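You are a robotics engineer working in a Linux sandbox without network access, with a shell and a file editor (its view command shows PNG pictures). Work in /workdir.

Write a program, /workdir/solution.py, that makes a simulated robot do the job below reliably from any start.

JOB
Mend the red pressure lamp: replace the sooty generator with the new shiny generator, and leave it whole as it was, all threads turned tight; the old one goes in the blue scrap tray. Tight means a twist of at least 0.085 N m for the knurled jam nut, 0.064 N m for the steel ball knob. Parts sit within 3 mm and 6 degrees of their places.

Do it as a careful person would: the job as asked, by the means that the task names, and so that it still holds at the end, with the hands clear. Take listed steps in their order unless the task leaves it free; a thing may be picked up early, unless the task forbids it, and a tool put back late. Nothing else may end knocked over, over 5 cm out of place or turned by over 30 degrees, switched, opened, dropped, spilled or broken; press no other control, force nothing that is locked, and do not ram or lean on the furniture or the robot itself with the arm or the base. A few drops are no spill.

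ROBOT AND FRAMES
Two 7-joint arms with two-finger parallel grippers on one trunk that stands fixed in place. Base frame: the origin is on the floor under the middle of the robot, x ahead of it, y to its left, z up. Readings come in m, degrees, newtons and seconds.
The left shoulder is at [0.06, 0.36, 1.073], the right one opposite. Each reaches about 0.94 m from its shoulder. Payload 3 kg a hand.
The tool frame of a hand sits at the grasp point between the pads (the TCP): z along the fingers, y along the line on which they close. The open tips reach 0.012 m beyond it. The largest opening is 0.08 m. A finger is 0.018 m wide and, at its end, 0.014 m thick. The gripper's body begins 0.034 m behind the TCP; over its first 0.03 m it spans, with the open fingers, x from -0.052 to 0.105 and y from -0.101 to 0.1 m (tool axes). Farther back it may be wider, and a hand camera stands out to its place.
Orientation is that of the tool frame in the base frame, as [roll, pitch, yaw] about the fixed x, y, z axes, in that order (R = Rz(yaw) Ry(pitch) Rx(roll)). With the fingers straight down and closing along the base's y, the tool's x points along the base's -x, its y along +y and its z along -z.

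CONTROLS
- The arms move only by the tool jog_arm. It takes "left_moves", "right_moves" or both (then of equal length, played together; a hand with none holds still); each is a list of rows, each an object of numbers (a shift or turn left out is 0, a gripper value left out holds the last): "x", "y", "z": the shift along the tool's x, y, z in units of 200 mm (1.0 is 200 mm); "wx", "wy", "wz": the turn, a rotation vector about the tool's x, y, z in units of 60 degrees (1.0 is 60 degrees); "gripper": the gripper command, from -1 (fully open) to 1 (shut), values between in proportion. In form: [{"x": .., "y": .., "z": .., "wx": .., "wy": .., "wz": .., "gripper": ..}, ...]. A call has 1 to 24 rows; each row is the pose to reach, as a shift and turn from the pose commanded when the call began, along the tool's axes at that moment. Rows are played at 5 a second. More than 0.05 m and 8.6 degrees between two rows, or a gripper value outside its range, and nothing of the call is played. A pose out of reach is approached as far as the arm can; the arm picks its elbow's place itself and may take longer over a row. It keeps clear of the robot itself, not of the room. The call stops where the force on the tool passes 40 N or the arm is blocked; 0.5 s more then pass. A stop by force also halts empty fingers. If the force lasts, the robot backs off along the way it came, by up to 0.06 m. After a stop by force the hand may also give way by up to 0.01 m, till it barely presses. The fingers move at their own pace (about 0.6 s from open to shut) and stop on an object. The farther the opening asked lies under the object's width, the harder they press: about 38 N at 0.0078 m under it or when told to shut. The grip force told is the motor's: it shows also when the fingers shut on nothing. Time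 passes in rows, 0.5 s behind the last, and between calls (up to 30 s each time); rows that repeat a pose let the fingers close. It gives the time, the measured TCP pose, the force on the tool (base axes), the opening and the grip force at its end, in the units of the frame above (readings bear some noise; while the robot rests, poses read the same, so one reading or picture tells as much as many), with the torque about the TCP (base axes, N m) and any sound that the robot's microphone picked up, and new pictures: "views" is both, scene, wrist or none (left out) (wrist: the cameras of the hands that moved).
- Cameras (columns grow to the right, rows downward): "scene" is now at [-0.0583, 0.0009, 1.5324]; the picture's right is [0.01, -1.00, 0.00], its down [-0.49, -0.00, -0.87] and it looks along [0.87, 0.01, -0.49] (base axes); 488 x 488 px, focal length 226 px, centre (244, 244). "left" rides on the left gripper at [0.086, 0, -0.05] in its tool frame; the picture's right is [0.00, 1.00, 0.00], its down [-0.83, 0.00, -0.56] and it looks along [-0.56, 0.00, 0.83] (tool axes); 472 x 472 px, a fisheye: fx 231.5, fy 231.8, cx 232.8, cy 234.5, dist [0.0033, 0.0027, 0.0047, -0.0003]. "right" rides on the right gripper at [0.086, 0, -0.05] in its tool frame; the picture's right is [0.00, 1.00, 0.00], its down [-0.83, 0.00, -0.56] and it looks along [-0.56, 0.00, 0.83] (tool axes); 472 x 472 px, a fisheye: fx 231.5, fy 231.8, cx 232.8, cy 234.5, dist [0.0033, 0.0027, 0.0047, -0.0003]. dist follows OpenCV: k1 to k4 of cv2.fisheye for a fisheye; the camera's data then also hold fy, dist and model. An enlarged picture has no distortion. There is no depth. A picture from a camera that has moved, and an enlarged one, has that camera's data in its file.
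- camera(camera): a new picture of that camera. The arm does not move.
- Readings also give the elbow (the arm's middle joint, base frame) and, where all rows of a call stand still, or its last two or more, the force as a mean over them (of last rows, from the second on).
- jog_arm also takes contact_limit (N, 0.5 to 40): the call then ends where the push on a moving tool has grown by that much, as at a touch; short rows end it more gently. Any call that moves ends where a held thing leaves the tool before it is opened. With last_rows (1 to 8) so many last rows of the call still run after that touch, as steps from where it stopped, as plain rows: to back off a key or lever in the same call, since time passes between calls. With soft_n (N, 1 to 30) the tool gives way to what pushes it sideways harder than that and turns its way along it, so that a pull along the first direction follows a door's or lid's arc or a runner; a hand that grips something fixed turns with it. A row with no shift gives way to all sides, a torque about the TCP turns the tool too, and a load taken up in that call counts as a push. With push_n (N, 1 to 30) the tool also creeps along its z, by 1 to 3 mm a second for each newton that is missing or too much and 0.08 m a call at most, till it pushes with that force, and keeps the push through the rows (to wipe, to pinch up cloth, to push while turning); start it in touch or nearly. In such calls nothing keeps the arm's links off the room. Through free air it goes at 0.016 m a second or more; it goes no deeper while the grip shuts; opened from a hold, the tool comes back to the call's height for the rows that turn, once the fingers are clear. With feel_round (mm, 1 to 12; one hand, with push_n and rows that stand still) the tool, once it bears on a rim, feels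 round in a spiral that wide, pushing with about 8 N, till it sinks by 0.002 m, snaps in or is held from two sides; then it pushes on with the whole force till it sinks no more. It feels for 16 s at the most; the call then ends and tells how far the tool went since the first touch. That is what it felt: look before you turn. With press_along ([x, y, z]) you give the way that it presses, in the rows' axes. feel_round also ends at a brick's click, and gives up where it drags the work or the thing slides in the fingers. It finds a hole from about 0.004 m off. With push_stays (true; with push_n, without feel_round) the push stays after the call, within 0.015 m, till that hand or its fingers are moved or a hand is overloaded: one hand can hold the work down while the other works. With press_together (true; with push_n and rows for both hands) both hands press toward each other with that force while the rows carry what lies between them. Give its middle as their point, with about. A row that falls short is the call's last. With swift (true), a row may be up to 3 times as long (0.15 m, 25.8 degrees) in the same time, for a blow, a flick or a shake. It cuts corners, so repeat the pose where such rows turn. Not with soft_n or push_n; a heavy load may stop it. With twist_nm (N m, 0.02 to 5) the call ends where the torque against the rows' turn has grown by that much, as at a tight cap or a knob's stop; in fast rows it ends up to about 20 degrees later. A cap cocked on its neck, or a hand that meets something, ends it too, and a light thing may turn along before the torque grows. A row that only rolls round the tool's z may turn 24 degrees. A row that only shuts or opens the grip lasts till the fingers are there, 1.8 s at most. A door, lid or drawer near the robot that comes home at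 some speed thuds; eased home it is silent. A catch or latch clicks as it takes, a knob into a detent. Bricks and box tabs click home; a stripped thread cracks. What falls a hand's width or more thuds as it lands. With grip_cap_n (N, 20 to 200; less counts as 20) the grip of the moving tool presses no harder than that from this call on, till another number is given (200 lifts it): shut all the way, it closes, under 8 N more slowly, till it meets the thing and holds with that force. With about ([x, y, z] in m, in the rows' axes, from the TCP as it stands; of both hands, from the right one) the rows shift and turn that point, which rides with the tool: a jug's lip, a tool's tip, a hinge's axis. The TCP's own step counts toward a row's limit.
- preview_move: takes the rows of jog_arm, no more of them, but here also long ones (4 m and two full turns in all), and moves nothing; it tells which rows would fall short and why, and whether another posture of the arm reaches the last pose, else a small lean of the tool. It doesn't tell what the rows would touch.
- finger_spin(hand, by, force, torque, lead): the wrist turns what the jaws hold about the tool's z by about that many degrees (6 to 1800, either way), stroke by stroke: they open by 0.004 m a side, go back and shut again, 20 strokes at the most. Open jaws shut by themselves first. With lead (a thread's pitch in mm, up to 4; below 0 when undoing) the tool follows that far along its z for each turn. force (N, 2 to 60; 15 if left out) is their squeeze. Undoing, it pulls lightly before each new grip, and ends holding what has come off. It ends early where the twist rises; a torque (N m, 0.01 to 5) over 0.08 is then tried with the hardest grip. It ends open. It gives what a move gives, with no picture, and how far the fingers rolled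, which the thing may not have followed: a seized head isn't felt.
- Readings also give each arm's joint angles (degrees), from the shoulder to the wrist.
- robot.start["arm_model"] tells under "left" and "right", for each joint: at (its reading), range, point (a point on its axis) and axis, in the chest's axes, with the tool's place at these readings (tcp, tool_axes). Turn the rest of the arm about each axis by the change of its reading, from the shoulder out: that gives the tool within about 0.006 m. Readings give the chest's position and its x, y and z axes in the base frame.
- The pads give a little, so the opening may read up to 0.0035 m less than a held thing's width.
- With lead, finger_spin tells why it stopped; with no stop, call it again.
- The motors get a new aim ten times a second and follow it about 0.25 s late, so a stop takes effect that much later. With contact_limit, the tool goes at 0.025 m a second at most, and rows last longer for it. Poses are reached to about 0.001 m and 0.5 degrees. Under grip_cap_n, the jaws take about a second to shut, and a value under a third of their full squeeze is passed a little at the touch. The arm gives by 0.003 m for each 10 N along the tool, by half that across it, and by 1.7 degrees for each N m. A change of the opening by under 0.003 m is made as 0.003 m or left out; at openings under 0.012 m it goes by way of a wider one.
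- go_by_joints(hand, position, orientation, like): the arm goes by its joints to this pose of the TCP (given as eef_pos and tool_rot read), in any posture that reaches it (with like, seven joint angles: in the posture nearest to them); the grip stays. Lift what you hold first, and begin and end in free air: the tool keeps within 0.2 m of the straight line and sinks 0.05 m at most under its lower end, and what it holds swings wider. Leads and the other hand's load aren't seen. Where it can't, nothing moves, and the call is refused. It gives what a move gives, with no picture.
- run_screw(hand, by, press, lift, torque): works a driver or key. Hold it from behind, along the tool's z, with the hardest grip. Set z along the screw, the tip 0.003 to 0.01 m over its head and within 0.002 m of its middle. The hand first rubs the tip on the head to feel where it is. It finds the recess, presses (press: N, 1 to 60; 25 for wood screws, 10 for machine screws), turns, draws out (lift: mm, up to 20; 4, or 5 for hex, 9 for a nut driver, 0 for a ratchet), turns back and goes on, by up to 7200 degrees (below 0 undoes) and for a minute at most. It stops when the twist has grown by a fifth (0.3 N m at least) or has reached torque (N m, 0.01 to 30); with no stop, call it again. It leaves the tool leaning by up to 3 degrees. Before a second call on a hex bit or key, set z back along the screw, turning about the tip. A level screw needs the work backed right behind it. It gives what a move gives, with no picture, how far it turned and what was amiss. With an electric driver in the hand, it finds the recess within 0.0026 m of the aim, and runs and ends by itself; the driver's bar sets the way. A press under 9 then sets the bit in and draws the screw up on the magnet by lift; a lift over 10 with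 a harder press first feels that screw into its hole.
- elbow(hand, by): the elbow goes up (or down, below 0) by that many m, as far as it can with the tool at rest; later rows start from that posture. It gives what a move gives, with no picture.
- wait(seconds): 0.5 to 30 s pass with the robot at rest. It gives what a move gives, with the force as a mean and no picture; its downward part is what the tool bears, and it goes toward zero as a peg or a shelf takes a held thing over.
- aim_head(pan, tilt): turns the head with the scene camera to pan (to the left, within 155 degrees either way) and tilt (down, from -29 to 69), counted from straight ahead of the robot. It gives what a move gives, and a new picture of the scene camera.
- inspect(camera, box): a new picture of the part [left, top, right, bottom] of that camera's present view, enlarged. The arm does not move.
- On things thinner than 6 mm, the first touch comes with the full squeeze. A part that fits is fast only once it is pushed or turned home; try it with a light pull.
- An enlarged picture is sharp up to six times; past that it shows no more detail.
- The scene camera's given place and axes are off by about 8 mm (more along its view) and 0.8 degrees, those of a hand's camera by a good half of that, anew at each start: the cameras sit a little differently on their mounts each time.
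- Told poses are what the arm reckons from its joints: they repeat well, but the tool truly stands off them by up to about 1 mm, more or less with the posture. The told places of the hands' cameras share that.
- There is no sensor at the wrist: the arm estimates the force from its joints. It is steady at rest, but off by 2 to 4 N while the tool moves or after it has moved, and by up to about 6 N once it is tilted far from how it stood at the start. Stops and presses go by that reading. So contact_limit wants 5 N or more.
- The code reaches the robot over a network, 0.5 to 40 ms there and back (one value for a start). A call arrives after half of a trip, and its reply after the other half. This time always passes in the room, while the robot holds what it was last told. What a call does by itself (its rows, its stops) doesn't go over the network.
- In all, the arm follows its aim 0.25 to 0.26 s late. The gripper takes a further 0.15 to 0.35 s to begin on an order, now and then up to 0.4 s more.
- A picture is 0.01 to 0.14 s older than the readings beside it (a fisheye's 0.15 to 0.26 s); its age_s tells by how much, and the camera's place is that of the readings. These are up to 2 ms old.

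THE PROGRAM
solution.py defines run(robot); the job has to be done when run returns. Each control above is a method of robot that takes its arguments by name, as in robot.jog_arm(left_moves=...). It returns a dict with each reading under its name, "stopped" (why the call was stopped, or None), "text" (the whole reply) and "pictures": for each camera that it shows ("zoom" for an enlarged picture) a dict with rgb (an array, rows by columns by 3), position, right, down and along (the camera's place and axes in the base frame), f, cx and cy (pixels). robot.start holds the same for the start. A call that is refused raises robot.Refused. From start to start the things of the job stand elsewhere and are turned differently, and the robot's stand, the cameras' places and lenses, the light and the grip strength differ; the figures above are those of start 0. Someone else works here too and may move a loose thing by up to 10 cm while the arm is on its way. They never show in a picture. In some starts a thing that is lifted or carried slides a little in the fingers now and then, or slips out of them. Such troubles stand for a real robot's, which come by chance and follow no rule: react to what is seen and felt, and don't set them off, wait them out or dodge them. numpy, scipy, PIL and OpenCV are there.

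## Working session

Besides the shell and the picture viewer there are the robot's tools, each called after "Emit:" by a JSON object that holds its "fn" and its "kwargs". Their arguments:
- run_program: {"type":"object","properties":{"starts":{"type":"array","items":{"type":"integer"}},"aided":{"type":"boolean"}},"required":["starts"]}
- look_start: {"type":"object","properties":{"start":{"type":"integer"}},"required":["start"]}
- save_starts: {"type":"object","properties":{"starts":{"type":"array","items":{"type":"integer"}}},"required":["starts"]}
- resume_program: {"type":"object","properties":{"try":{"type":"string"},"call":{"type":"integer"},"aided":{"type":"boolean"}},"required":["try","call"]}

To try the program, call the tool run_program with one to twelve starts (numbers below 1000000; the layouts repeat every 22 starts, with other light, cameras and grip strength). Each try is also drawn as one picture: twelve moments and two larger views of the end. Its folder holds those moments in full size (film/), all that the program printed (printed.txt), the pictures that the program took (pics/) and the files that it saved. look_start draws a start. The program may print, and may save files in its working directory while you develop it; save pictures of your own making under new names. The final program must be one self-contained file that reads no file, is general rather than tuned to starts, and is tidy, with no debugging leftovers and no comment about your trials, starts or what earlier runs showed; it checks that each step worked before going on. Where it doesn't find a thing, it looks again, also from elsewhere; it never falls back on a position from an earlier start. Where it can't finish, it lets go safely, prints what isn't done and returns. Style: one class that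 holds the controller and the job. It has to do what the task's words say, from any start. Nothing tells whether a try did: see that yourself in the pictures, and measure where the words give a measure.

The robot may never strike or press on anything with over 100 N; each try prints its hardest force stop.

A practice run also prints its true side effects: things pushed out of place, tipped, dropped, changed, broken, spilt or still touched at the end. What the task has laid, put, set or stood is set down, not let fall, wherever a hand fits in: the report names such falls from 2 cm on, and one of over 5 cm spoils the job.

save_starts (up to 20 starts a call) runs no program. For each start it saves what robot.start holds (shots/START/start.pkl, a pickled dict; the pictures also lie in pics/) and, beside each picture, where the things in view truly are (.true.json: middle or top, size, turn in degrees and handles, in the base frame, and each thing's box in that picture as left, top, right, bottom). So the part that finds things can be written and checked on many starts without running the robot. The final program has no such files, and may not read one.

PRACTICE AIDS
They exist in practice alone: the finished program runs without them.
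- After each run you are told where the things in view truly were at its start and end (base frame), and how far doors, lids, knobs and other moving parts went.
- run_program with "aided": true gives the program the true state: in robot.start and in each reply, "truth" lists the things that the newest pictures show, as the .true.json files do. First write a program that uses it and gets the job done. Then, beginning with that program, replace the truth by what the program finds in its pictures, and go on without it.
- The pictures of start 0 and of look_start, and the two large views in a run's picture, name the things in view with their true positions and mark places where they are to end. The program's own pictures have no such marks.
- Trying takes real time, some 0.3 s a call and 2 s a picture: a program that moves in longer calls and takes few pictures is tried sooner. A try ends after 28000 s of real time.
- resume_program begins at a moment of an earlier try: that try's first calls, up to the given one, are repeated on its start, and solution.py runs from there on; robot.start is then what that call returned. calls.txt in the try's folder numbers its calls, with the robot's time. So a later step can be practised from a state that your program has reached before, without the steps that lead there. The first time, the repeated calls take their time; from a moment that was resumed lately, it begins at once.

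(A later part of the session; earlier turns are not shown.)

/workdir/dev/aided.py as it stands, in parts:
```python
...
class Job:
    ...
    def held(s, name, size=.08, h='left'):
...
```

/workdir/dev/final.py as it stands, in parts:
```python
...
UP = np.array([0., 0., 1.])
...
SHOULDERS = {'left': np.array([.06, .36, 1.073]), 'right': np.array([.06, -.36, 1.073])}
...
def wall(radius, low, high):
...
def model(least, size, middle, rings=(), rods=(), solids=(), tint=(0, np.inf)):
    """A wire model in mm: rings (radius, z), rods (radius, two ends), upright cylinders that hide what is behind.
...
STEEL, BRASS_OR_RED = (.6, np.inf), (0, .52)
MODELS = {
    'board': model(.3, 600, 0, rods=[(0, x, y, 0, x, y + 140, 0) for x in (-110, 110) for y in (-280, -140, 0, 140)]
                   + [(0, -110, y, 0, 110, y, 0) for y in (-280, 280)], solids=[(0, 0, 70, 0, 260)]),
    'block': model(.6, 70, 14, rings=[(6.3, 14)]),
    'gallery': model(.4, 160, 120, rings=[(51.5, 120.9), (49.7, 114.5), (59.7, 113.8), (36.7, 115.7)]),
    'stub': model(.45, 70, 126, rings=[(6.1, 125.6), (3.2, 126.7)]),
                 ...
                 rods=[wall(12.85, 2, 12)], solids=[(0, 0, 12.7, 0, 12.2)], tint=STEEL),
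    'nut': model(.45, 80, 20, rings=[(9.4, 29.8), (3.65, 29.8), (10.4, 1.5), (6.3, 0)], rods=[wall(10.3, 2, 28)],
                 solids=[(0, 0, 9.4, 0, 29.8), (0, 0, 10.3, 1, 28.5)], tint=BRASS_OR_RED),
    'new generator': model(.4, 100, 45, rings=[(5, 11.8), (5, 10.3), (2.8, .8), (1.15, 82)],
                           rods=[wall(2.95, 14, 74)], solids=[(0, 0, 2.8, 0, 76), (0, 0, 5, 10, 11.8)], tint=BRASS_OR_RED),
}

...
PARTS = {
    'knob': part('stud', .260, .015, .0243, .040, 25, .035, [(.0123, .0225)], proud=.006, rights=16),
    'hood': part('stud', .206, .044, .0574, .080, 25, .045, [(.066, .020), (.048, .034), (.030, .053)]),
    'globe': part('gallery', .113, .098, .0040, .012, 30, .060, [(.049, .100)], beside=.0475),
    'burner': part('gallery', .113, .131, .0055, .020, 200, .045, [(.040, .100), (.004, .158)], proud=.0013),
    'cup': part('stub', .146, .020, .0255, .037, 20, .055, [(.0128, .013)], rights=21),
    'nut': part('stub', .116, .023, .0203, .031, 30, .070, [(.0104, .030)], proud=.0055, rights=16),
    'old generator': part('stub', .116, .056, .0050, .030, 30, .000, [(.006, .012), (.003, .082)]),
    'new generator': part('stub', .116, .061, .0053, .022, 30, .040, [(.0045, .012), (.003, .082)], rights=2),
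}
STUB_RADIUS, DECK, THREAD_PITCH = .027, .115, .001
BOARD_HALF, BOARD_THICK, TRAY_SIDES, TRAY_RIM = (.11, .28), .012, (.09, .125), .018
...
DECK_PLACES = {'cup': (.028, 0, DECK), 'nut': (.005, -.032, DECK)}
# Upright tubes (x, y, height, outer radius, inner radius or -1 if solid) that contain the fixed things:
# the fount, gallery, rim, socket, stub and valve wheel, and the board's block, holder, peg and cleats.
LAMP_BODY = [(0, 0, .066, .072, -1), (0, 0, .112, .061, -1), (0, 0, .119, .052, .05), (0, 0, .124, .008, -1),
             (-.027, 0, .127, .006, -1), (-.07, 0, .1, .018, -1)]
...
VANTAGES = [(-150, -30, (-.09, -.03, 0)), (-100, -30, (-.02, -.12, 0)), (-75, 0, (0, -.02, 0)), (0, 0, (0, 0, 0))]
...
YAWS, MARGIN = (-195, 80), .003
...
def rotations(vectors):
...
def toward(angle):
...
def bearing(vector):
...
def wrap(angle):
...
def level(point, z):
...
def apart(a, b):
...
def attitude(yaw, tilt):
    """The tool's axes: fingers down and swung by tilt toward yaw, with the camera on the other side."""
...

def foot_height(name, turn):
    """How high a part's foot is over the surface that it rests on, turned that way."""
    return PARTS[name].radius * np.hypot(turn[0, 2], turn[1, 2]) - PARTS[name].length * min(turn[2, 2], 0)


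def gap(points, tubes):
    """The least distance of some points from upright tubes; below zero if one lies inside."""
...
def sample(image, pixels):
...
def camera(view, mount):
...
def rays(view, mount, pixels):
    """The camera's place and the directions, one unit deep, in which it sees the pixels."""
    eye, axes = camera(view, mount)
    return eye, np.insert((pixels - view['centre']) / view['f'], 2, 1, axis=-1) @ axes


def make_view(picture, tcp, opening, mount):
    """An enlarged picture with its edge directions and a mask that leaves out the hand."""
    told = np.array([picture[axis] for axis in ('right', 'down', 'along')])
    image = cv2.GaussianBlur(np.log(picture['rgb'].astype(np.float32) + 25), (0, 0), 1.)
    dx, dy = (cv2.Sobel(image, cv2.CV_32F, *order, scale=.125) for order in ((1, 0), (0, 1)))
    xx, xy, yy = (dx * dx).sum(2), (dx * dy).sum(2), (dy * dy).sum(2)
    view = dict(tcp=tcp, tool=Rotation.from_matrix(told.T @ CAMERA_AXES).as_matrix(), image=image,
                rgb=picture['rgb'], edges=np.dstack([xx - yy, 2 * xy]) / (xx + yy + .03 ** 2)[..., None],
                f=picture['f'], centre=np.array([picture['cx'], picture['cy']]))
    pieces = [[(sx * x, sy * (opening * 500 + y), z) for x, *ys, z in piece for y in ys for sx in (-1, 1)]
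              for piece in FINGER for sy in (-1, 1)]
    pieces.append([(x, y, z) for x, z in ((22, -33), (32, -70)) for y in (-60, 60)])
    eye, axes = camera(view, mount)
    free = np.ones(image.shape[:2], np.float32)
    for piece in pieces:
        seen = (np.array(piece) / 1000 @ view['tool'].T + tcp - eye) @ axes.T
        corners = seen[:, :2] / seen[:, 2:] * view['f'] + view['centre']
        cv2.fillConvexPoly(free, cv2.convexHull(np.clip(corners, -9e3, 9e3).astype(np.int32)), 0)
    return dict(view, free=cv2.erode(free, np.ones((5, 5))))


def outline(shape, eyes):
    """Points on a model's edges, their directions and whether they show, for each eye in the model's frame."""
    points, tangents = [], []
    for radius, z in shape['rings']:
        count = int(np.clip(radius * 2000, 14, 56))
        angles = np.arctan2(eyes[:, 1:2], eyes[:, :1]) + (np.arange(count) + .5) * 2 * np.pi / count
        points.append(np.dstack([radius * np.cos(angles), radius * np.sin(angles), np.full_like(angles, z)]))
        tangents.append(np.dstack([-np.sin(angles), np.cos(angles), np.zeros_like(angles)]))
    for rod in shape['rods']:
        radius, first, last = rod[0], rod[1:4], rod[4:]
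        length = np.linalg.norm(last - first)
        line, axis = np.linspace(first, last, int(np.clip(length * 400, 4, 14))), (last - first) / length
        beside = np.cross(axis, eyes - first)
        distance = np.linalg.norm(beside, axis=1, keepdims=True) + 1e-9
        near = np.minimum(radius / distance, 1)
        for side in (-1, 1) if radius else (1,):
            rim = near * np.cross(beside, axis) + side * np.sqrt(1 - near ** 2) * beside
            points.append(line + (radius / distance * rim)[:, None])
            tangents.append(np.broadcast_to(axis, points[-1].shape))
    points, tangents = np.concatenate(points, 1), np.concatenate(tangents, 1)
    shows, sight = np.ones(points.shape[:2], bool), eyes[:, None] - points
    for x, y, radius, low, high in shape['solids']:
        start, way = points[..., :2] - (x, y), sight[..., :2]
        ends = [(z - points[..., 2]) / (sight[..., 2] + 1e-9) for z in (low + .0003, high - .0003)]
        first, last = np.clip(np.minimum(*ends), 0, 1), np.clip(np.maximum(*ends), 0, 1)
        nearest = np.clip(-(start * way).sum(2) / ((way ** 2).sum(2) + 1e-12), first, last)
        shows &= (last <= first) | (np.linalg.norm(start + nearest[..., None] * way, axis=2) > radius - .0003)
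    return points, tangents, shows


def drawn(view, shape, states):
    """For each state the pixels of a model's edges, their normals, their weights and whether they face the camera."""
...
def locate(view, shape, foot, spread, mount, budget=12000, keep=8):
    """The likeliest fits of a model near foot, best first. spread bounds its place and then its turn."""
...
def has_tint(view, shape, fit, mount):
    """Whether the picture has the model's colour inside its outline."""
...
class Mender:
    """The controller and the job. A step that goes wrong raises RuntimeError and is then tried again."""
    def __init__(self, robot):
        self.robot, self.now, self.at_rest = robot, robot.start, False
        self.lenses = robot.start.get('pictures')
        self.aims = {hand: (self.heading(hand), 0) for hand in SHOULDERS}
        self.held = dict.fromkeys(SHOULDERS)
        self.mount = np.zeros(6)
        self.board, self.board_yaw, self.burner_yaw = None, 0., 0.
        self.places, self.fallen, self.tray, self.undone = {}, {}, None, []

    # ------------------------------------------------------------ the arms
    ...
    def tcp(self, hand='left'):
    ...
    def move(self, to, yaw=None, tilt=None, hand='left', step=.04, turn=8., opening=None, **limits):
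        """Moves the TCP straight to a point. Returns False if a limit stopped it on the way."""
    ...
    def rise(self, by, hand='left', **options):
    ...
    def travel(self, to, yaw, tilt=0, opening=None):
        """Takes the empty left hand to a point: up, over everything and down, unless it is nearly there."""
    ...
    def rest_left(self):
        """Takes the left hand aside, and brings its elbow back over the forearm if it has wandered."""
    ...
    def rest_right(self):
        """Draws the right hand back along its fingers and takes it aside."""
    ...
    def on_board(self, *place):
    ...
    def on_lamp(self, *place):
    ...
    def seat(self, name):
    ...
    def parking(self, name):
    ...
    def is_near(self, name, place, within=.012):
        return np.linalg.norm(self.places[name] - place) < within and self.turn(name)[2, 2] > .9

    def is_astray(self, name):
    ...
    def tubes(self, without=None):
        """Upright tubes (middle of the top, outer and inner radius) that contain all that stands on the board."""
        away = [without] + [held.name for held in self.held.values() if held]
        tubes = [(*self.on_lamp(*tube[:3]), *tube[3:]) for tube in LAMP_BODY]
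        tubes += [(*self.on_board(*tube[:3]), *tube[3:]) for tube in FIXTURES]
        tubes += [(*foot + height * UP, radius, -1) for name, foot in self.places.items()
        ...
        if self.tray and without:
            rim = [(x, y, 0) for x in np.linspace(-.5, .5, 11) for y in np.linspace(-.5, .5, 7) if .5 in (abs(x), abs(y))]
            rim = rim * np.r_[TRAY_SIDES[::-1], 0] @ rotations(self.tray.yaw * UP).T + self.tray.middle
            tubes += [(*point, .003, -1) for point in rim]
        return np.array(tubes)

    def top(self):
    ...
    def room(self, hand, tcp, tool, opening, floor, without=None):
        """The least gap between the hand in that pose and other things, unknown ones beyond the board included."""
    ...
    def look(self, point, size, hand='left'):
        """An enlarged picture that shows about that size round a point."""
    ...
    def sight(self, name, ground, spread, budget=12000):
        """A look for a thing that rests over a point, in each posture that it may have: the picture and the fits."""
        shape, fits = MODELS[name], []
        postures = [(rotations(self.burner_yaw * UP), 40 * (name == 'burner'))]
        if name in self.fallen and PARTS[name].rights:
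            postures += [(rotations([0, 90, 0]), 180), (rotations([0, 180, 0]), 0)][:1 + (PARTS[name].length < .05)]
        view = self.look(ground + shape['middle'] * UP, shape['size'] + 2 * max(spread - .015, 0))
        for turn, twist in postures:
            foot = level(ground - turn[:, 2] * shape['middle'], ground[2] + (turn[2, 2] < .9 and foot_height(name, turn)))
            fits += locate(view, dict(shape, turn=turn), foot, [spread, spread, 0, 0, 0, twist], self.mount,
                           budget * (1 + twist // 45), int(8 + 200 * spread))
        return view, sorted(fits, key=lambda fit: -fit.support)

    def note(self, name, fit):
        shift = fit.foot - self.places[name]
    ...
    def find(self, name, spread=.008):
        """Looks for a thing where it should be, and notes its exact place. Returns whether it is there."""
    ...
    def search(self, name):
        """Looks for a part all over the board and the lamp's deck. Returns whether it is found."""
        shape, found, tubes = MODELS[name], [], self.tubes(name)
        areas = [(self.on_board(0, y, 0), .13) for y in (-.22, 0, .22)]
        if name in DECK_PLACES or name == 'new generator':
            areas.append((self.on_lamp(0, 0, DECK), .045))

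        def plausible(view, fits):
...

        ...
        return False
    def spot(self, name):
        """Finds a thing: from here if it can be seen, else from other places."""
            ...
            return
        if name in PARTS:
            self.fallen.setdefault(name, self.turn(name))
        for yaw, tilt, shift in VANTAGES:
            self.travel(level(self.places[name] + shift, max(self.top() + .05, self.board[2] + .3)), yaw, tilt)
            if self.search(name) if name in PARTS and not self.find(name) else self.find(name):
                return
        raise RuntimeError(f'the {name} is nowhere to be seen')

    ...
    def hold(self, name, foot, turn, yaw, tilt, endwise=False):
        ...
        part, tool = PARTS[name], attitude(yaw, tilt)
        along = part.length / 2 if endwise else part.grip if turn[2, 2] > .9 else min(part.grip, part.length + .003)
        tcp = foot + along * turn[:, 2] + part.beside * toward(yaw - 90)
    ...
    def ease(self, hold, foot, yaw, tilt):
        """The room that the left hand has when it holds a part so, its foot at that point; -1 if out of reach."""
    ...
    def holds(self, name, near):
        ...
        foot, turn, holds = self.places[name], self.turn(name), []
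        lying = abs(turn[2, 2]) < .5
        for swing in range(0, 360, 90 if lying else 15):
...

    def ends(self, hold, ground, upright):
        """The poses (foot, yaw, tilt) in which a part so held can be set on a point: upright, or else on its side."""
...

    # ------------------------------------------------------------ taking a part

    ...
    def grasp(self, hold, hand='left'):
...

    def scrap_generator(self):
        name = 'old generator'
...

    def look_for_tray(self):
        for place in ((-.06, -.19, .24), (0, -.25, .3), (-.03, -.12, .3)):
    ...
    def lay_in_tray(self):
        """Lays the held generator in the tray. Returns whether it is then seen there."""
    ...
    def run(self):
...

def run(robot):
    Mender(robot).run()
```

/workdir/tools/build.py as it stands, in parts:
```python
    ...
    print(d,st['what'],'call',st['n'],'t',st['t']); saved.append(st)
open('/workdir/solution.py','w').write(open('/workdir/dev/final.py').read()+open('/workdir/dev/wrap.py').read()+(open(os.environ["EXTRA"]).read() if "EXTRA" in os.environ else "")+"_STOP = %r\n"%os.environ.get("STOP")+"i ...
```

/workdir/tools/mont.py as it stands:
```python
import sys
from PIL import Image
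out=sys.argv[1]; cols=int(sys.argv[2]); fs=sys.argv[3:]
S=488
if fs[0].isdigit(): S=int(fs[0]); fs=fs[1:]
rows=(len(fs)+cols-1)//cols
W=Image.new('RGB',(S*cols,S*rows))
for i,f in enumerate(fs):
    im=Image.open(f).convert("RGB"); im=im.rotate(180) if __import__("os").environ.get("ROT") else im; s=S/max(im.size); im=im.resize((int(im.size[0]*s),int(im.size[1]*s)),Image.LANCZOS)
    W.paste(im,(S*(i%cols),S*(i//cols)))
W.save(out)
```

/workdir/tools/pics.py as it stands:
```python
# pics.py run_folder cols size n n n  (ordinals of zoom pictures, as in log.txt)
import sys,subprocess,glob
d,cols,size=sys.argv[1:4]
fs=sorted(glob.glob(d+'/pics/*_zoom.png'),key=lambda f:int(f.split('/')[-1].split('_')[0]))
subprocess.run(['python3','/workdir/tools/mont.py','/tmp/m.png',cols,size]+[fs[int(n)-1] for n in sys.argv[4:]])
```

```bash
cd /workdir; cp dev/final.py dev/final_v2.py; python3 - <<'E'
import re
s=open('dev/final.py').read()
def rep(a,b):
    global s
    assert s.count(a)==1,(s.count(a),a)
    s=s.replace(a,b)
def between(a,b,new):
    global s
    i=s.index(a); j=s.index(b,i)
    s=s[:i]+new+s[j:]
rep("""                           rods=[wall(2.95, 14, 74)], solids=[(0, 0, 2.8, 0, 76), (0, 0, 5, 10, 11.8)], tint=BRASS_OR_RED),""",
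"""                           rods=[wall(2.95, 14, 74)], solids=[(0, 0, 2.8, 0, 76), (0, 0, 5, 10, 11.8)],
                           tint=BRASS_OR_RED),""")
rep("""def foot_height(name, turn):""",'''def lean(turn):
    """By how much a part turned that way leans: 0 upright, 90 on its side, 180 on its head."""
    return np.degrees(np.arccos(np.clip(turn[2, 2], -1, 1)))


def foot_height(name, turn):''')
rep("""    return PARTS[name].radius * np.hypot(turn[0, 2], turn[1, 2]) - PARTS[name].length * min(turn[2, 2], 0)
""","""    if lean(turn) < 1:
        return 0.
    return PARTS[name].radius * np.hypot(turn[0, 2], turn[1, 2]) - PARTS[name].length * min(turn[2, 2], 0)
""")
rep("""        self.places, self.fallen, self.tray, self.undone = {}, {}, None, []
""","""        self.places, self.tray, self.undone = {}, None, []
        # How parts that were lost from the hand or from sight are turned; they may have toppled.
        self.fallen = {}
""")
rep("within and self.turn(name)[2, 2] > .9","within and lean(self.turn(name)) < 25")
rep("""            rim = [(x, y, 0) for x in np.linspace(-.5, .5, 11) for y in np.linspace(-.5, .5, 7) if .5 in (abs(x), abs(y))]
            rim = rim * np.r_[TRAY_SIDES[::-1], 0] @ rotations(self.tray.yaw * UP).T + self.tray.middle
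            tubes += [(*point, .003, -1) for point in rim]
""","""            rim = [(x / 10 * TRAY_SIDES[1], y / 8 * TRAY_SIDES[0], 0) for x in range(-5, 6) for y in range(-4, 5)
                   if abs(x) == 5 or abs(y) == 4]
            tubes += [(*self.tray.middle + rotations(self.tray.yaw * UP) @ point, .003, -1) for point in rim]
""")
between("        postures = [(rotations(self.burner_yaw * UP)","        return view, sorted(fits","""        postures = [(rotations(self.burner_yaw * UP), 40 * (name == 'burner'))]
        if name in self.fallen and PARTS[name].rights:
            postures.append((rotations([0, 90, 0]), 180))
            if PARTS[name].length < 4 * PARTS[name].radius:
                postures.append((rotations([0, 180, 0]), 0))
        view = self.look(ground + shape['middle'] * UP, shape['size'] + 2 * max(spread - .015, 0))
        for turn, twist in postures:
            foot = level(ground - turn[:, 2] * shape['middle'], ground[2] + foot_height(name, turn))
            fits += locate(view, dict(shape, turn=turn), foot, [spread, spread, 0, 0, 0, twist], self.mount,
                           budget * (1 + twist // 45), int(8 + 200 * spread))
""")
between("        shape, found, tubes = MODELS[name], [], self.tubes(name)\n","        areas = [","""        shape, found, tubes = MODELS[name], [], self.tubes(name)
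        self.fallen.setdefault(name, self.turn(name))
""")
between("        if name in PARTS:\n            self.fallen.setdefault","        raise RuntimeError(f'the {name} is nowhere","""        for yaw, tilt, shift in VANTAGES:
            self.travel(level(self.places[name] + shift, max(self.top() + .05, self.board[2] + .3)), yaw, tilt)
            if self.find(name) or name in PARTS and self.search(name):
                return
""")
rep("part.grip if turn[2, 2] > .9 else min(part.grip, part.length + .003)","part.grip if lean(turn) < 25 else min(part.grip, part.length + .003)")
rep("lying = abs(turn[2, 2]) < .5","lying = 60 < lean(turn) < 120")
between("    def ends(self","    # ------------------------------------------------------------ taking a part",'''    def ends(self, hold, ground, wanted, slack):
        """The poses (foot, yaw, tilt) with room to set a part so held on a point, leaning within slack of wanted."""
        outward = bearing(ground - SHOULDERS['left'])
        misses = {tilt: abs(lean(attitude(0, tilt) @ hold.turn) - wanted) for tilt in range(-70, 71, 5)}
        for tilt in sorted(misses, key=lambda tilt: misses[tilt] + .01 * abs(tilt - hold.tilt)):
            for swing in (50, 65, 35, 80, 20, 0) + (-30, -60, 110) * (abs(tilt) < 40):
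                yaw = outward + swing - 180 * (tilt < 0)
                foot = ground + foot_height(hold.name, attitude(yaw, tilt) @ hold.turn) * UP
                if misses[tilt] < slack + .1 and self.ease(hold, foot, yaw, tilt) > MARGIN:
                    yield foot, yaw, tilt

    def plan(self, name, yaw, tilt):
        """A hold for a part, and where to set it down again if it can't be got upright at that tilt in one go."""
        part, upright = PARTS[name], lean(self.turn(name)) < 25
        if not self.is_astray(name):
            return self.hold(name, self.places[name], self.turn(name), yaw, tilt), None
        holds = self.holds(name, yaw)
        for hold in holds:
            if upright and hold.tilt == tilt:
                return hold, None
        ways = [(hold, end) for hold in holds for end in islice(self.ends(hold, self.parking(name), 0, part.rights), 1)]
        if ways:
            return min(ways, key=lambda way: round(lean(attitude(*way[1][1:]) @ way[0].turn)))
        for ground in () if upright else self.clearings(name):
            for hold in holds:
                for foot, *pose in self.ends(hold, ground, 90, 20):
                    back = wrap(bearing(-(attitude(*pose) @ hold.turn)[:, 2]))
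                    rest, turn = ground + part.radius * UP, rotations(back * UP) @ rotations([0, -90, 0])
                    if self.ease(self.hold(name, rest, turn, back, 20), rest, back, 20) > 2 * MARGIN:
                        return hold, (foot, *pose)
        raise RuntimeError(f'the hand has no room round the {name}')

    def clearings(self, name):
        """Points of the board with room for a part to lie, the handiest first."""
        points = [self.on_board(x, y, 0) for x in np.arange(-.07, .08, .035) for y in np.arange(-.24, .25, .03)]
        points = [point for point in points if gap(point[None], self.tubes(name)) > .02]
        return sorted(points, key=lambda point: apart(point, self.on_board(-.05, -.08, 0)))

''')
open('dev/final.py','w').write(s)
E
awk 'length>120{print FILENAME": "FNR}' dev/final.py; grep -n "pic 5[0-9]\|pic 6[0-9]\|pic 7\|left the" runs/041_start18/log.txt | cut -c1-170 | head -40; sed -n '/tighten the jam nut/,/left the/p' runs/041_start18/log.txt | cut -c1-200
```

```text
14:   see 22 pic 7 hood  [751.9, 108.1, 1036.8] sup 0.79 moved [-4.6, -2.9, -2.5]  err [-3.1, -1.9, -1.2] true yaw 0.0 tilt 0
332:351 710.5 jog_ l 5  [9.4, -27.3, 241.0] -110 F [-1, -1, 0] op 8.3 0 q [34, 50, -4, 49, -41, 92, -76] STOP stopped in row 5 (left hand): the held thing left the tool; 
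333:   !! 351 stopped in row 5 (left hand): the held thing left the tool; the commanded pose is now the measured one
341:   see 361 pic 50 nut  [14.9, 16.0, 0.0] sup 0.68 moved [4.8, 43.0, 0.0]  err [42.0, 135.7, 3.8] true yaw 56.0 tilt 90
342:   see 362 pic 51 nut  [-21.4, -113.7, 0.0] sup 0.24 moved [2.1, -4.2, 0.0]  err [5.6, 6.1, 3.8] true yaw 56.0 tilt 90
343:   see 363 pic 52 nut  [-21.5, -113.7, 0.0] sup 0.25 moved [1.0, 0.5, 0.0]  err [5.6, 6.0, 3.8] true yaw 56.0 tilt 90
344:   see 364 pic 53 nut  [22.6, 3.3, 115.0] sup 0.50 moved [22.2, -0.9, 0.0]  err [49.7, 123.0, 118.8] true yaw 56.0 tilt 90
347:   see 368 pic 54 nut  [16.6, -34.8, 115.0] sup 0.23 moved [6.4, -7.8, 0.0]  err [43.6, 84.9, 118.8] true yaw 56.0 tilt 90
348:   see 369 pic 55 nut  [12.5, 36.5, 0.0] sup 0.58 moved [2.3, 63.5, 0.0]  err [39.5, 156.2, 3.8] true yaw 56.0 tilt 90
349:   see 370 pic 56 nut  [-24.7, -113.7, 0.0] sup 0.32 moved [-0.1, 0.1, 0.0]  err [2.3, 6.0, 3.8] true yaw 56.0 tilt 90
350:   see 371 pic 57 nut  [-54.0, -138.8, 0.0] sup 0.34 moved [0.5, 0.6, 0.0]  err [-27.0, -19.0, 3.8] true yaw 56.0 tilt 90
351:   see 372 pic 58 nut  [24.5, 1.6, 115.0] sup 0.42 moved [24.1, -2.6, 0.0]  err [51.6, 121.4, 118.8] true yaw 56.0 tilt 90
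354:   see 376 pic 59 nut  [4.4, -25.7, 115.0] sup 0.08 moved [-5.8, 1.4, 0.0]  err [31.4, 94.1, 118.8] true yaw 56.0 tilt 90
355:   see 377 pic 60 nut  [8.1, -11.1, 0.0] sup 0.71 moved [-2.1, 16.0, 0.0]  err [35.1, 108.7, 3.8] true yaw 56.0 tilt 90
356:   see 378 pic 61 nut  [-21.8, -105.6, 0.0] sup 0.23 moved [0.2, -0.0, 0.0]  err [5.2, 14.1, 3.8] true yaw 56.0 tilt 90
357:   see 379 pic 62 nut  [-22.1, -106.4, 0.0] sup 0.23 moved [0.3, 5.5, 0.0]  err [5.0, 13.3, 3.8] true yaw 56.0 tilt 90
358:   see 380 pic 63 nut  [-21.8, -115.0, 0.0] sup 0.21 moved [5.1, 6.0, 0.0]  err [5.2, 4.7, 3.8] true yaw 56.0 tilt 90
359:   see 381 pic 64 nut  [23.2, 9.1, 115.0] sup 0.50 moved [22.8, 4.9, 0.0]  err [50.2, 128.9, 118.8] true yaw 56.0 tilt 90
360:   see 382 pic 65 nut  [1.4, 4.6, 115.0] sup 0.38 moved [2.1, -3.4, 0.0]  err [28.4, 124.3, 118.8] true yaw 56.0 tilt 90
361:   see 383 pic 66 nut  [1.4, 4.5, 115.0] sup 0.36 moved [6.2, -1.4, 0.0]  err [28.4, 124.2, 118.8] true yaw 56.0 tilt 90
362:   see 384 pic 67 nut  [-1.3, 3.2, 115.0] sup 0.35 moved [-2.9, 0.3, 0.0]  err [25.7, 123.0, 118.8] true yaw 56.0 tilt 90
365:   see 388 pic 68 nut  [4.7, -34.7, 115.0] sup 0.16 moved [-5.5, -7.7, 0.0]  err [31.7, 85.1, 118.8] true yaw 56.0 tilt 90
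366:   see 389 pic 69 nut  [38.8, 15.7, 0.0] sup 0.54 moved [28.6, 42.8, 0.0]  err [65.8, 135.5, 3.8] true yaw 56.0 tilt 90
367:   see 390 pic 70 nut  [-50.3, 62.4, 0.0] sup 0.28 moved [3.3, 6.1, 0.0]  err [-23.3, 182.1, 3.8] true yaw 56.0 tilt 90
368:   see 391 pic 71 nut  [-67.0, -133.4, 0.0] sup 0.32 moved [0.5, -0.3, 0.0]  err [-40.0, -13.7, 3.8] true yaw 56.0 tilt 90
369:   see 392 pic 72 nut  [-60.7, -130.7, 0.0] sup 0.23 moved [-7.3, 1.8, 0.0]  err [-33.6, -10.9, 3.8] true yaw 56.0 tilt 90
370:   see 393 pic 73 nut  [-9.9, 1.0, 115.0] sup 0.48 moved [-10.3, -3.2, 0.0]  err [17.2, 120.8, 118.8] true yaw 56.0 tilt 90
371:   see 394 pic 74 nut  [-6.7, 3.1, 115.0] sup 0.43 moved [3.2, 2.1, 0.0]  err [20.3, 122.9, 118.8] true yaw 56.0 tilt 90
372:   see 395 pic 75 nut  [-6.5, 3.3, 115.0] sup 0.42 moved [0.3, 0.4, 0.0]  err [20.5, 123.0, 118.8] true yaw 56.0 tilt 90
373:   see 396 pic 76 nut  [-6.7, 3.1, 115.0] sup 0.44 moved [1.8, 5.6, 0.0]  err [20.3, 122.9, 118.8] true yaw 56.0 tilt 90
377:   see 400 pic 77 nut  [5.9, -30.0, 115.0] sup 0.17 moved [-4.3, -3.0, 0.0]  err [32.9, 89.8, 118.8] true yaw 56.0 tilt 90
381:   see 405 pic 78 nut  [3.2, -22.8, 115.0] sup 0.16 moved [-7.0, 4.3, 0.0]  err [30.2, 97.0, 118.8] true yaw 56.0 tilt 90
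382:   see 406 pic 79 nut  [13.0, 15.5, 0.0] sup 0.69 moved [2.8, 42.5, 0.0]  err [40.0, 135.2, 3.8] true yaw 56.0 tilt 90
===== tighten the jam nut call 339 cpu 10
340 692.6 jog_ l 2  [-26.8, -0.7, 289.7] 69 F [0, 0, 0] op 22.4 0 q [27, 31, -9, 67, 4, 82, 87] 
341 698.1 jog_ l 24  [7.1, -25.6, 290.0] -96 F [0, -1, -1] op 31.4 0 q [33, 51, -3, 40, -37, 97, -63] 
342 699.3 jog_ l 3  [10.8, -26.6, 290.8] -110 F [-1, 0, -1] op 31.4 0 q [34, 52, -4, 40, -41, 96, -80] 
343 700.5 jog_ l 3  [10.1, -26.7, 207.9] -110 F [-1, -1, -1] op 31.4 0 q [34, 51, -3, 52, -41, 89, -73] 
   see 345 pic 47 nut  [10.2, -27.0, 115.0] sup 0.85 moved [-0.2, -0.1, 0.0]  err [0.2, -0.3, -0.2] true yaw 157.0 tilt 0
346 702.3 jog_ l 1  [10.5, -27.4, 186.7] -110 F [-1, 1, 0] op 31.4 0 q [34, 51, -3, 55, -42, 86, -71] 
347 704.8 jog_ l 2 {'contact_limit': 7} [10.0, -27.0, 138.6] -110 F [-2, 0, 0] op 31.4 0 q [34, 53, -3, 58, -42, 83, -68] 
348 705.5 jog_ l 1  [9.9, -27.1, 137.5] -110 F [-2, 0, 0] op 31.4 0 q [34, 53, -3, 58, -42, 83, -68] 
349 707.3 jog_ l 1 {'grip_cap_n': 30} [9.9, -27.0, 137.3] -110 F [-2, 0, 0] op 20.5 25 q [34, 53, -3, 58, -42, 82, -68] 
350 709.0 jog_ l 6 {'contact_limit': 12} [10.6, -26.9, 167.0] -110 F [-2, 0, -1] op 20.5 25 q [34, 52, -3, 56, -42, 85, -70] 
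351 710.5 jog_ l 5  [9.4, -27.3, 241.0] -110 F [-1, -1, 0] op 8.3 0 q [34, 50, -4, 49, -41, 92, -76] STOP stopped in row 5 (left hand): the held thing left the tool; the commanded pose is now the meas
```

```bash
cd /workdir; python3 tools/pics.py runs/041_start18 4 400 50 51 55 56 60 61 69 71; cat dev/chk2.py; ls runs/041_start18/pics | tail -4
```

```text
import sys; sys.path.insert(0,'dev')
from mock import *
for n in map(int,sys.argv[1:]):
    m=play(n); res={}
    for i,(step,h,p,R,op,held,P) in enumerate(m.rows):
        if h!='left' or not('nut' in step or 'cup' in step): continue
        pts=F.arm_points(h,p,R,op)-m.L
        r=np.hypot(pts[:,0],pts[:,1]); z=pts[:,2]
        rim=np.maximum(np.abs(r-.051)-.002,z-.121); deck=np.maximum(r-.061,z-.1157)
        for k,g in (('rim',rim),('deck',deck)):
            j=g.argmin()
            if g[j]<res.get((step,k),(9,))[0]: res[step,k]=(g[j],np.round((p-m.L)*1000),round(F.bearing(R[:,1])-90),np.round(R.T@(pts[j]+m.L-p)*1000),op)
    print(n,m.L,m.yaw)
    for k,v in res.items(): print('  ',k,round(v[0]*1000,1),*v[1:])
515_zoom.json
515_zoom.png
516_zoom.json
516_zoom.png
```

View /tmp/m.png

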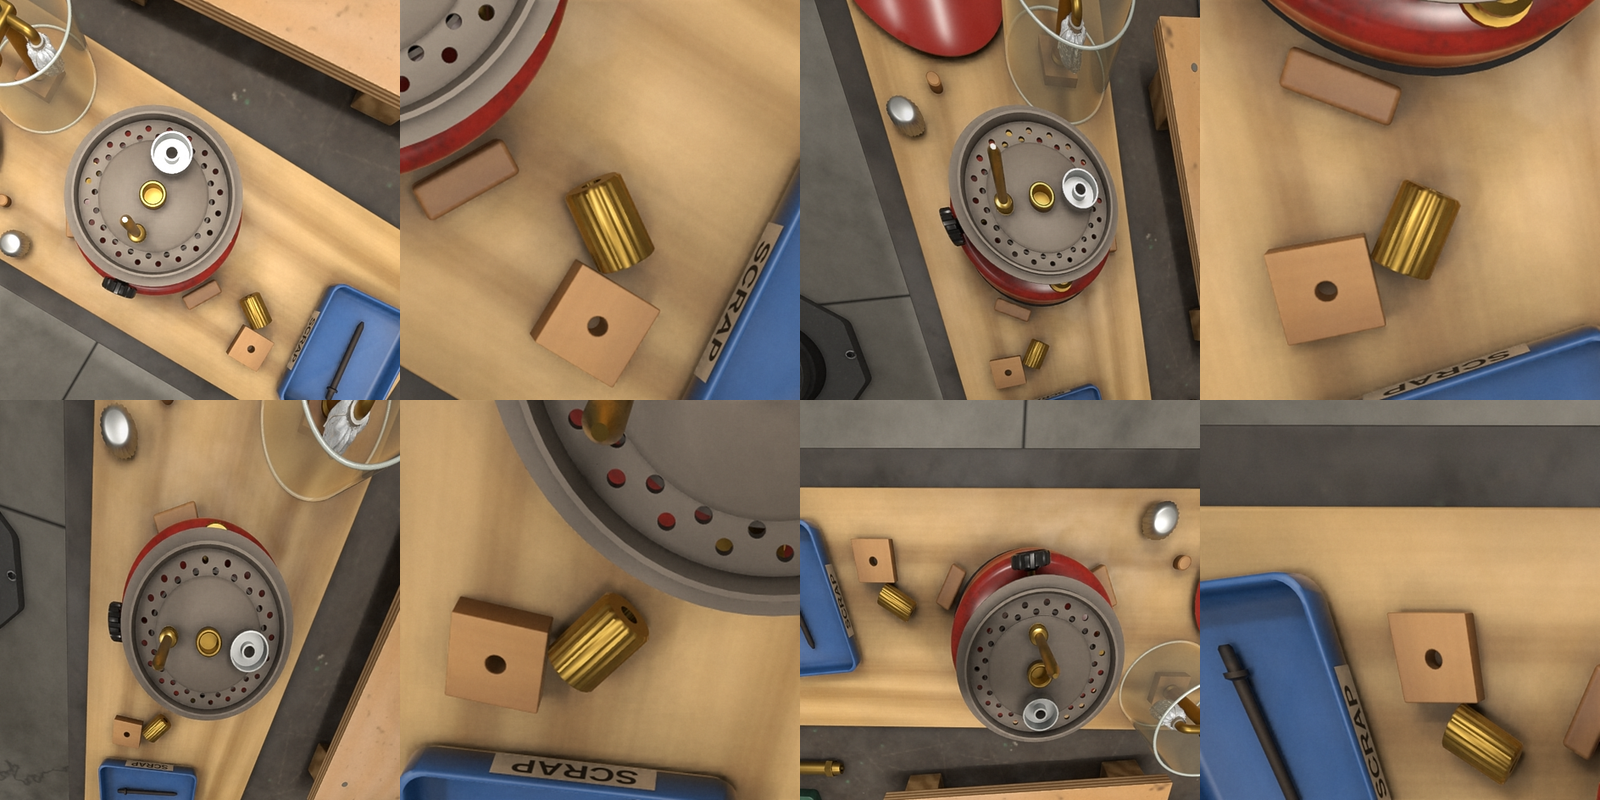

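```bash
cd /workdir; cat > dev/rs.py <<'E'
import sys,pickle,json,glob,time
sys.path.insert(0,'/workdir/dev')
import numpy as np, cv2, final as F
from final import *
def load(d):
    L=pickle.load(open(d+'/log.pkl','rb'))
    fs=sorted(glob.glob(d+'/pics/*_zoom.png'),key=lambda f:int(f.split('/')[-1].split('_')[0]))
    return L,fs
def view(L,fs,pic):
    r=next(f for f in L['fits'] if f['pic']==pic)
    j=json.load(open(fs[pic-1][:-3]+'json')); j['rgb']=cv2.imread(fs[pic-1])[...,::-1].copy()
    return make_view(j,r['tcp'],r['op'],r['mount'])
def job(L,what):
    class R: start=dict(left_tool_rot=[180,0,180],right_tool_rot=[180,0,180])
    j=Mender(R); vars(j).update([s for s in L['states'] if what in s['what']][0]['state']); return j
if __name__=='__main__':
    L,fs=load('runs/041_start18'); j=job(L,'tighten the jam')
    j.fallen['nut']=np.eye(3)
    for pic in (50,55,60,69):
        v=view(L,fs,pic); j.look=lambda *a:v
        t=time.process_time(); _,fits=j.sight('nut',j.on_board(0,-.06,0),.13,40000); tubes=j.tubes('nut')
        print(pic,'cpu %.1f'%(time.process_time()-t),[(np.round((f.middle-j.board)*1000).astype(int).tolist(),round(lean(f.turn)),round(bearing(f.turn[:,2])),round(float(f.support),2)) for f in fits if gap(f.middle[None],tubes)>0 and has_tint(v,MODELS['nut'],f,j.mount)][:4])
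    for pic in (51,56,61,71):
        v=view(L,fs,pic); j.look=lambda *a:v
        t=time.process_time(); _,fits=j.sight('nut',j.on_board(-.025,-.115,0),.008)
        print(pic,'cpu %.1f'%(time.process_time()-t),[(np.round((f.middle-j.board)*1000).astype(int).tolist(),round(lean(f.turn)),round(bearing(f.turn[:,2])),round(float(f.support),2)) for f in fits][:5])
E
python3 dev/rs.py
```

```text
50 cpu 6.2 [([-25, -117, 10], 90, 56, 0.6), ([-30, -124, 10], 90, -124, 0.55), ([-24, -110, 10], 180, 0, 0.42), ([-23, -110, 20], 0, 0, 0.39)]
55 cpu 5.9 [([-25, -117, 10], 90, 56, 0.61), ([-30, -124, 10], 90, -123, 0.59), ([-25, -114, 10], 180, 0, 0.43), ([-25, -115, 20], 0, 0, 0.38)]
60 cpu 6.3 [([-24, -116, 10], 90, 56, 0.64), ([-29, -124, 10], 90, -123, 0.55), ([-23, -106, 10], 180, 0, 0.48), ([-22, -105, 20], 0, 0, 0.41)]
69 cpu 6.6 [([-25, -118, 10], 90, 57, 0.56), ([-30, -125, 10], 90, -124, 0.45), ([-28, -73, 10], 180, 0, 0.38), ([-66, -136, 20], 0, 0, 0.29)]
51 cpu 1.3 [([-29, -123, 10], 90, -125, 0.43), ([-24, -117, 10], 90, 56, 0.42), ([-23, -115, 10], 90, 56, 0.41), ([-23, -118, 10], 90, 67, 0.37), ([-31, -123, 10], 90, -124, 0.33)]
56 cpu 1.4 [([-24, -116, 10], 90, 56, 0.5), ([-20, -119, 10], 90, 53, 0.38), ([-25, -116, 10], 90, 146, 0.37), ([-29, -123, 10], 90, -124, 0.35), ([-20, -120, 10], 90, 149, 0.34)]
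61 cpu 1.1 [([-24, -116, 10], 90, 57, 0.62), ([-23, -114, 10], 90, 56, 0.4), ([-29, -123, 10], 90, -123, 0.39), ([-25, -112, 10], 90, 55, 0.37), ([-32, -122, 10], 90, -124, 0.32)]
71 cpu 0.8 [([-25, -118, 10], 90, 56, 0.56), ([-32, -123, 10], 90, -123, 0.43), ([-29, -123, 10], 90, -124, 0.4), ([-23, -115, 10], 90, 56, 0.39), ([-28, -115, 10], 90, 54, 0.38)]
```

```bash
cd /workdir; cat > dev/ov.py <<'E'
from rs import *
def overlay(v,shape,fit,mount,size=500):
    px,n,w,sh=drawn(v,dict(shape,turn=fit.turn),np.r_[fit.foot,0,0,0,mount][None])
    px,n,w=px[0],n[0],w[0]; ok=w>.5
    seen=sample(v['edges'],px[None])[0]; m=seen[:,0]*(n[:,0]**2-n[:,1]**2)+seen[:,1]*2*n[:,0]*n[:,1]
    c=px[ok].mean(0); h=np.abs(px[ok]-c).max()*1.4; k=size/(2*h)
    im=cv2.warpAffine(v['rgb'],np.array([[k,0,k*(h-c[0])],[0,k,k*(h-c[1])]]),(size,size),flags=cv2.INTER_CUBIC)
    for p,mm in zip(px[ok],m[ok]): cv2.circle(im,tuple(np.round((p-c+h)*k).astype(int).tolist()),2,(0,255,0) if mm>.5 else (255,0,255) if mm<0 else (0,128,255),-1)
    cv2.putText(im,'%.2f'%fit.support,(5,20),0,.7,(255,255,255),2)
    return im
def save(ims,cols=4):
    while len(ims)%cols: ims.append(ims[0]*0)
    cv2.imwrite('/tmp/m.png',np.vstack([np.hstack(ims[i:i+cols]) for i in range(0,len(ims),cols)])[...,::-1])
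if __name__=='__main__':
    L,fs=load('runs/041_start18'); j=job(L,'tighten the jam'); j.fallen['nut']=np.eye(3); ims=[]
    for pic in (51,56,61,71):
        v=view(L,fs,pic); j.look=lambda *a:v
        _,fits=j.sight('nut',j.on_board(-.025,-.115,0),.008)
        f=next(f for f in fits if abs(bearing(f.turn[:,2])-56)<5)
        ims.append(overlay(v,MODELS['nut'],f,j.mount,400))
    save(ims)
E
python3 dev/ov.py
```

```text
(no output)
```

View /tmp/m.png

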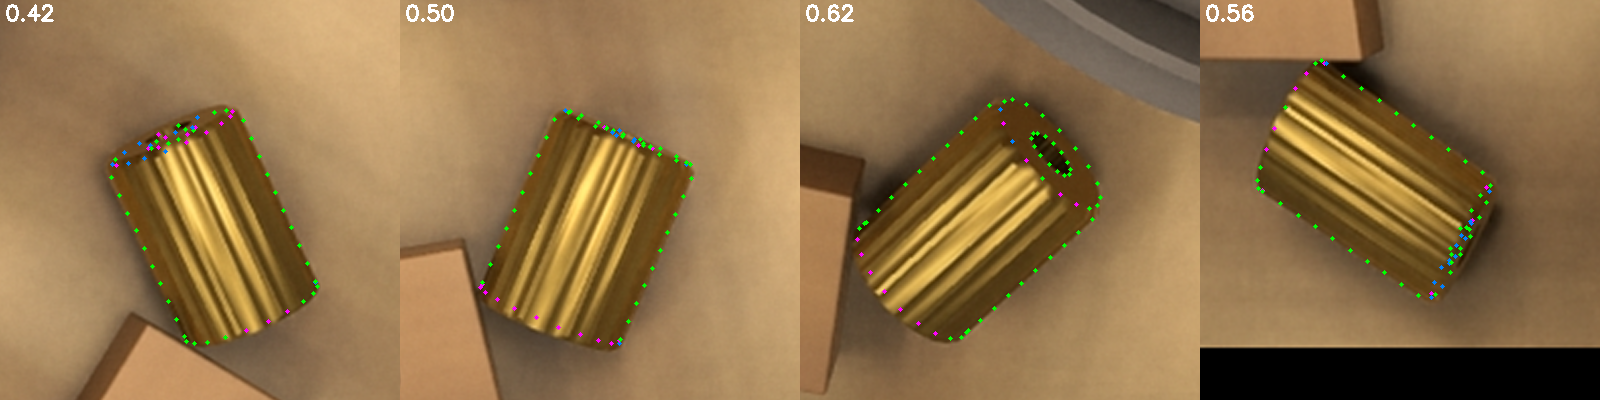

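```bash
cd /workdir; python3 - <<'E'
s=open('dev/final.py').read()
def rep(a,b):
    global s
    assert s.count(a)==1,(s.count(a),a)
    s=s.replace(a,b)
def between(a,b,new):
    global s
    i=s.index(a); j=s.index(b,i)
    s=s[:i]+new+s[j:]
between("    'nut': model(","    'new generator': model(","""    'nut': model(.45, 80, 20, rings=[(9.4, 29.8), (3.65, 29.8), (10.4, 1.5), (9.4, 0), (6.3, 0)],
                 rods=[wall(10.3, 2, 28)], solids=[(0, 0, 9.4, 0, 29.8), (0, 0, 10.3, 0, 28.5)], tint=BRASS_OR_RED),
""")
rep("""                           tint=BRASS_OR_RED),
}
""","""                           tint=BRASS_OR_RED),
}
MODELS['old generator'] = dict(MODELS['new generator'], tint=GREY)
""")
s=s.replace('STEEL','GREY')
rep("[(.006, .012), (.003, .082)]),","[(.0045, .012), (.003, .082)], rights=2),")
rep("if name in DECK_PLACES or name == 'new generator':","if PARTS[name].base == 'stub':")
between("    def scrap_generator(self):","    def look_for_tray",'''    def draw_generator(self, name):
        """The right hand draws the generator out of the lamp from the side."""
        self.rest_left()
        point = self.places[name] + PARTS[name].grip * UP
        self.move(point - .07 * toward(50) + .028 * UP, 50, 60, 'right', opening=PARTS[name].opening)
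        self.move(point - .03 * toward(50) + .003 * UP, 50, 70, 'right')
        self.move(point, hand='right')
        self.grasp(self.hold(name, self.places[name], np.eye(3), 50, 70), 'right')
        self.rise(.04, 'right', step=.005)
        self.move(point - .13 * toward(60) + .05 * UP, hand='right')

    def pick_up_generator(self, name):
        """The right hand picks the generator up from where it lies."""
        self.rest_left()
        foot, turn = self.places[name], self.turn(name)
        yaw = 30 + wrap(2 * (bearing(turn[:, 2]) - 30)) / 2
        middle = foot + turn[:, 2] * PARTS[name].length / 2
        floor = middle[2] - foot_height(name, turn)
        poses = [(level(middle + along * toward(yaw), floor + .015), tilt)
                 for along in (.016, .008, .024) for tilt in (-12, -5)]
        rooms = [self.room('right', point, attitude(yaw, tilt), .018, floor, name) for point, tilt in poses]
        if max(rooms) < MARGIN:
            raise RuntimeError(f'the hand has no room round the {name}')
        (point, tilt), height = poses[np.argmax(rooms)], self.top() + .05
        self.move(level(self.tcp('right'), height), hand='right')
        self.move(level(point, height), yaw, tilt, 'right', opening=.018)
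        self.move(point + .02 * UP, hand='right', contact_limit=8)
        self.move(point - .006 * UP, hand='right', step=.002, contact_limit=5)
        self.rise(.001, 'right')
        self.grasp(self.hold(name, foot, turn, yaw, tilt), 'right')
        self.move(level(point, height), hand='right', step=.015)

    def scrap_generator(self):
        name = 'old generator'
        if not self.held['right']:
            if name in self.fallen:
                self.spot(name)
            else:
                self.places[name] = self.seat(name)
            (self.pick_up_generator if lean(self.turn(name)) > 25 else self.draw_generator)(name)
        if not self.lay_in_tray():
            self.fallen[name], self.places[name] = np.eye(3), self.ground(self.tcp('right'))
            raise RuntimeError(f'the {name} is not seen in the tray')
        del self.places[name]
        self.rest_right()

''')
open('dev/final.py','w').write(s)
E
grep -n "undone" dev/final.py; python3 dev/rs.py | cut -c1-150
```

```text
440:        self.places, self.tray, self.undone = {}, None, []
1295:        self.undone += [what for what, _ in steps]
1296:        print('Not done: ' + ', '.join(self.undone) if self.undone else 'The lamp is mended.')
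50 cpu 8.2 [([-24, -116, 10], 90, 56, 0.57), ([-30, -124, 10], 90, -124, 0.55), ([-24, -110, 10], 180, 0, 0.41), ([-23, -110, 20], 0, 0, 0.39)]
55 cpu 7.6 [([-25, -116, 10], 90, 56, 0.65), ([-30, -124, 10], 90, -124, 0.63), ([-26, -112, 10], 180, 0, 0.41), ([-25, -115, 20], 0, 0, 0.38)]
60 cpu 7.9 [([-24, -116, 10], 90, 57, 0.64), ([-29, -125, 10], 90, -119, 0.61), ([-22, -105, 10], 180, 0, 0.45), ([-22, -105, 20], 0, 0, 0.41)]
69 cpu 7.4 [([-28, -73, 10], 180, 0, 0.37), ([-27, -70, 10], 90, -118, 0.35), ([-66, -136, 20], 0, 0, 0.29), ([-50, 56, 10], 180, 0, 0.23)]
51 cpu 1.5 [([-24, -116, 10], 90, 56, 0.5), ([-31, -123, 10], 90, -125, 0.44), ([-28, -123, 10], 90, -123, 0.36), ([-16, -120, 10], 90, -34, 0.34), ([
56 cpu 1.6 [([-24, -116, 10], 90, 56, 0.55), ([-30, -123, 10], 90, -129, 0.4), ([-17, -122, 10], 90, -34, 0.37), ([-20, -119, 10], 90, 57, 0.36), ([-2
61 cpu 1.3 [([-24, -116, 10], 90, 57, 0.59), ([-32, -122, 10], 90, -124, 0.36), ([-23, -114, 10], 90, 57, 0.35), ([-29, -123, 10], 90, -120, 0.35), ([
71 cpu 0.9 [([-25, -118, 10], 90, 56, 0.55), ([-27, -115, 10], 90, 54, 0.37), ([-29, -124, 10], 90, -124, 0.36), ([-33, -120, 10], 90, -130, 0.35), ([
```

```bash
cd /workdir; python3 - <<'E'
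s=open('dev/final.py').read()
def rep(a,b):
    global s
    assert s.count(a)==1,(s.count(a),a)
    s=s.replace(a,b)
def between(a,b,new):
    global s
    i=s.index(a); j=s.index(b,i)
    s=s[:i]+new+s[j:]
rep('''def make_view(picture''','''def leave_out(view, mount, pieces):
    """Takes what some convex pieces, given by their corners, cover out of the picture's mask."""
    eye, axes = camera(view, mount)
    for piece in pieces:
        seen = (piece - eye) @ axes.T
        corners = seen[:, :2] / np.maximum(seen[:, 2:], .005) * view['f'] + view['centre']
        cv2.fillConvexPoly(view['free'], cv2.convexHull(np.clip(corners, -9e3, 9e3).astype(np.int32)), 0)


def make_view(picture''')
rep("""f=picture['f'], centre=np.array([picture['cx'], picture['cy']]))""","""free=np.ones(image.shape[:2], np.float32), f=picture['f'], centre=(picture['cx'], picture['cy']))""")
between("    eye, axes = camera(view, mount)\n    free = np.ones","\n\ndef outline","""    leave_out(view, mount, [np.array(piece) / 1000 @ view['tool'].T + tcp for piece in pieces])
    return dict(view, free=cv2.erode(view['free'], np.ones((5, 5))))
""")
rep("""        for turn, twist in postures:
""","""        if name in self.fallen and ground[2] < self.board[2] + DECK / 2:
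            leave_out(view, self.mount, [np.array([self.on_lamp(*(radius - .002) * toward(angle)[:2], z)
                                                   for _, _, z, radius, _ in LAMP_BODY[:2] for angle in range(0, 360, 15)])])
        for turn, twist in postures:
""")
rep("""        if name in self.fallen and ground[2] < self.board[2] + DECK / 2:
            leave_out(view, self.mount, [np.array([self.on_lamp(*(radius - .002) * toward(angle)[:2], z)
                                                   for _, _, z, radius, _ in LAMP_BODY[:2] for angle in range(0, 360, 15)])])
""","""        if name in self.fallen and ground[2] < self.board[2] + DECK / 2:
            fount = [radius * toward(angle) + z * UP for radius, z in FOUNT for angle in range(0, 360, 15)]
            leave_out(view, self.mount, [self.places['gallery'] + fount])
""")
rep("""# Upright tubes (x, y, height""","""# Rings (radius, height) round the part of the lamp that hides what is on the board behind it.
FOUNT = [(.068, .005), (.068, .045), (.059, .114)]
# Upright tubes (x, y, height""")
rep("self.places, self.tray, self.undone = {}, None, []","self.places, self.tray = {}, None")
between("        self.undone += [what","\n\ndef run(robot)","""        print('Not done: ' + ', '.join(what for what, _ in steps) if steps else 'The lamp is mended.')
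""")
open('dev/final.py','w').write(s)
E
python3 dev/rs.py | cut -c1-150 | head -4; python3 - <<'E'
import sys; sys.path.insert(0,'/workdir/dev')
from rs import *
L,fs=load('/workdir/runs/041_start18'); j=job(L,'tighten the jam'); j.fallen['nut']=np.eye(3); ims=[]
for pic in (50,55,60,69):
    v=view(L,fs,pic); j.look=lambda *a:v
    j.sight('nut',j.on_board(0,-.06,0),.002,100)
    ims.append(cv2.resize((v['rgb']*(.6+.4*v['free'][...,None])).astype(np.uint8),(400,400)))
cv2.imwrite('/tmp/m.png',np.hstack(ims)[...,::-1])
E
```

```text
50 cpu 7.7 [([-24, -116, 10], 90, 56, 0.57), ([-30, -124, 10], 90, -124, 0.55), ([-24, -110, 10], 180, 0, 0.41), ([-23, -110, 20], 0, 0, 0.39)]
55 cpu 6.9 [([-22, -110, 20], 0, 0, 0.42), ([-26, -112, 10], 180, 0, 0.41), ([-25, -115, 20], 0, 0, 0.38), ([-55, -140, 20], 0, 0, 0.37)]
60 cpu 7.6 [([-24, -116, 10], 90, 57, 0.64), ([-29, -125, 10], 90, -119, 0.61), ([-22, -105, 10], 180, 0, 0.44), ([-22, -105, 20], 0, 0, 0.4)]
69 cpu 7.1 [([-28, -73, 10], 180, 0, 0.37), ([-66, -136, 20], 0, 0, 0.29)]
```

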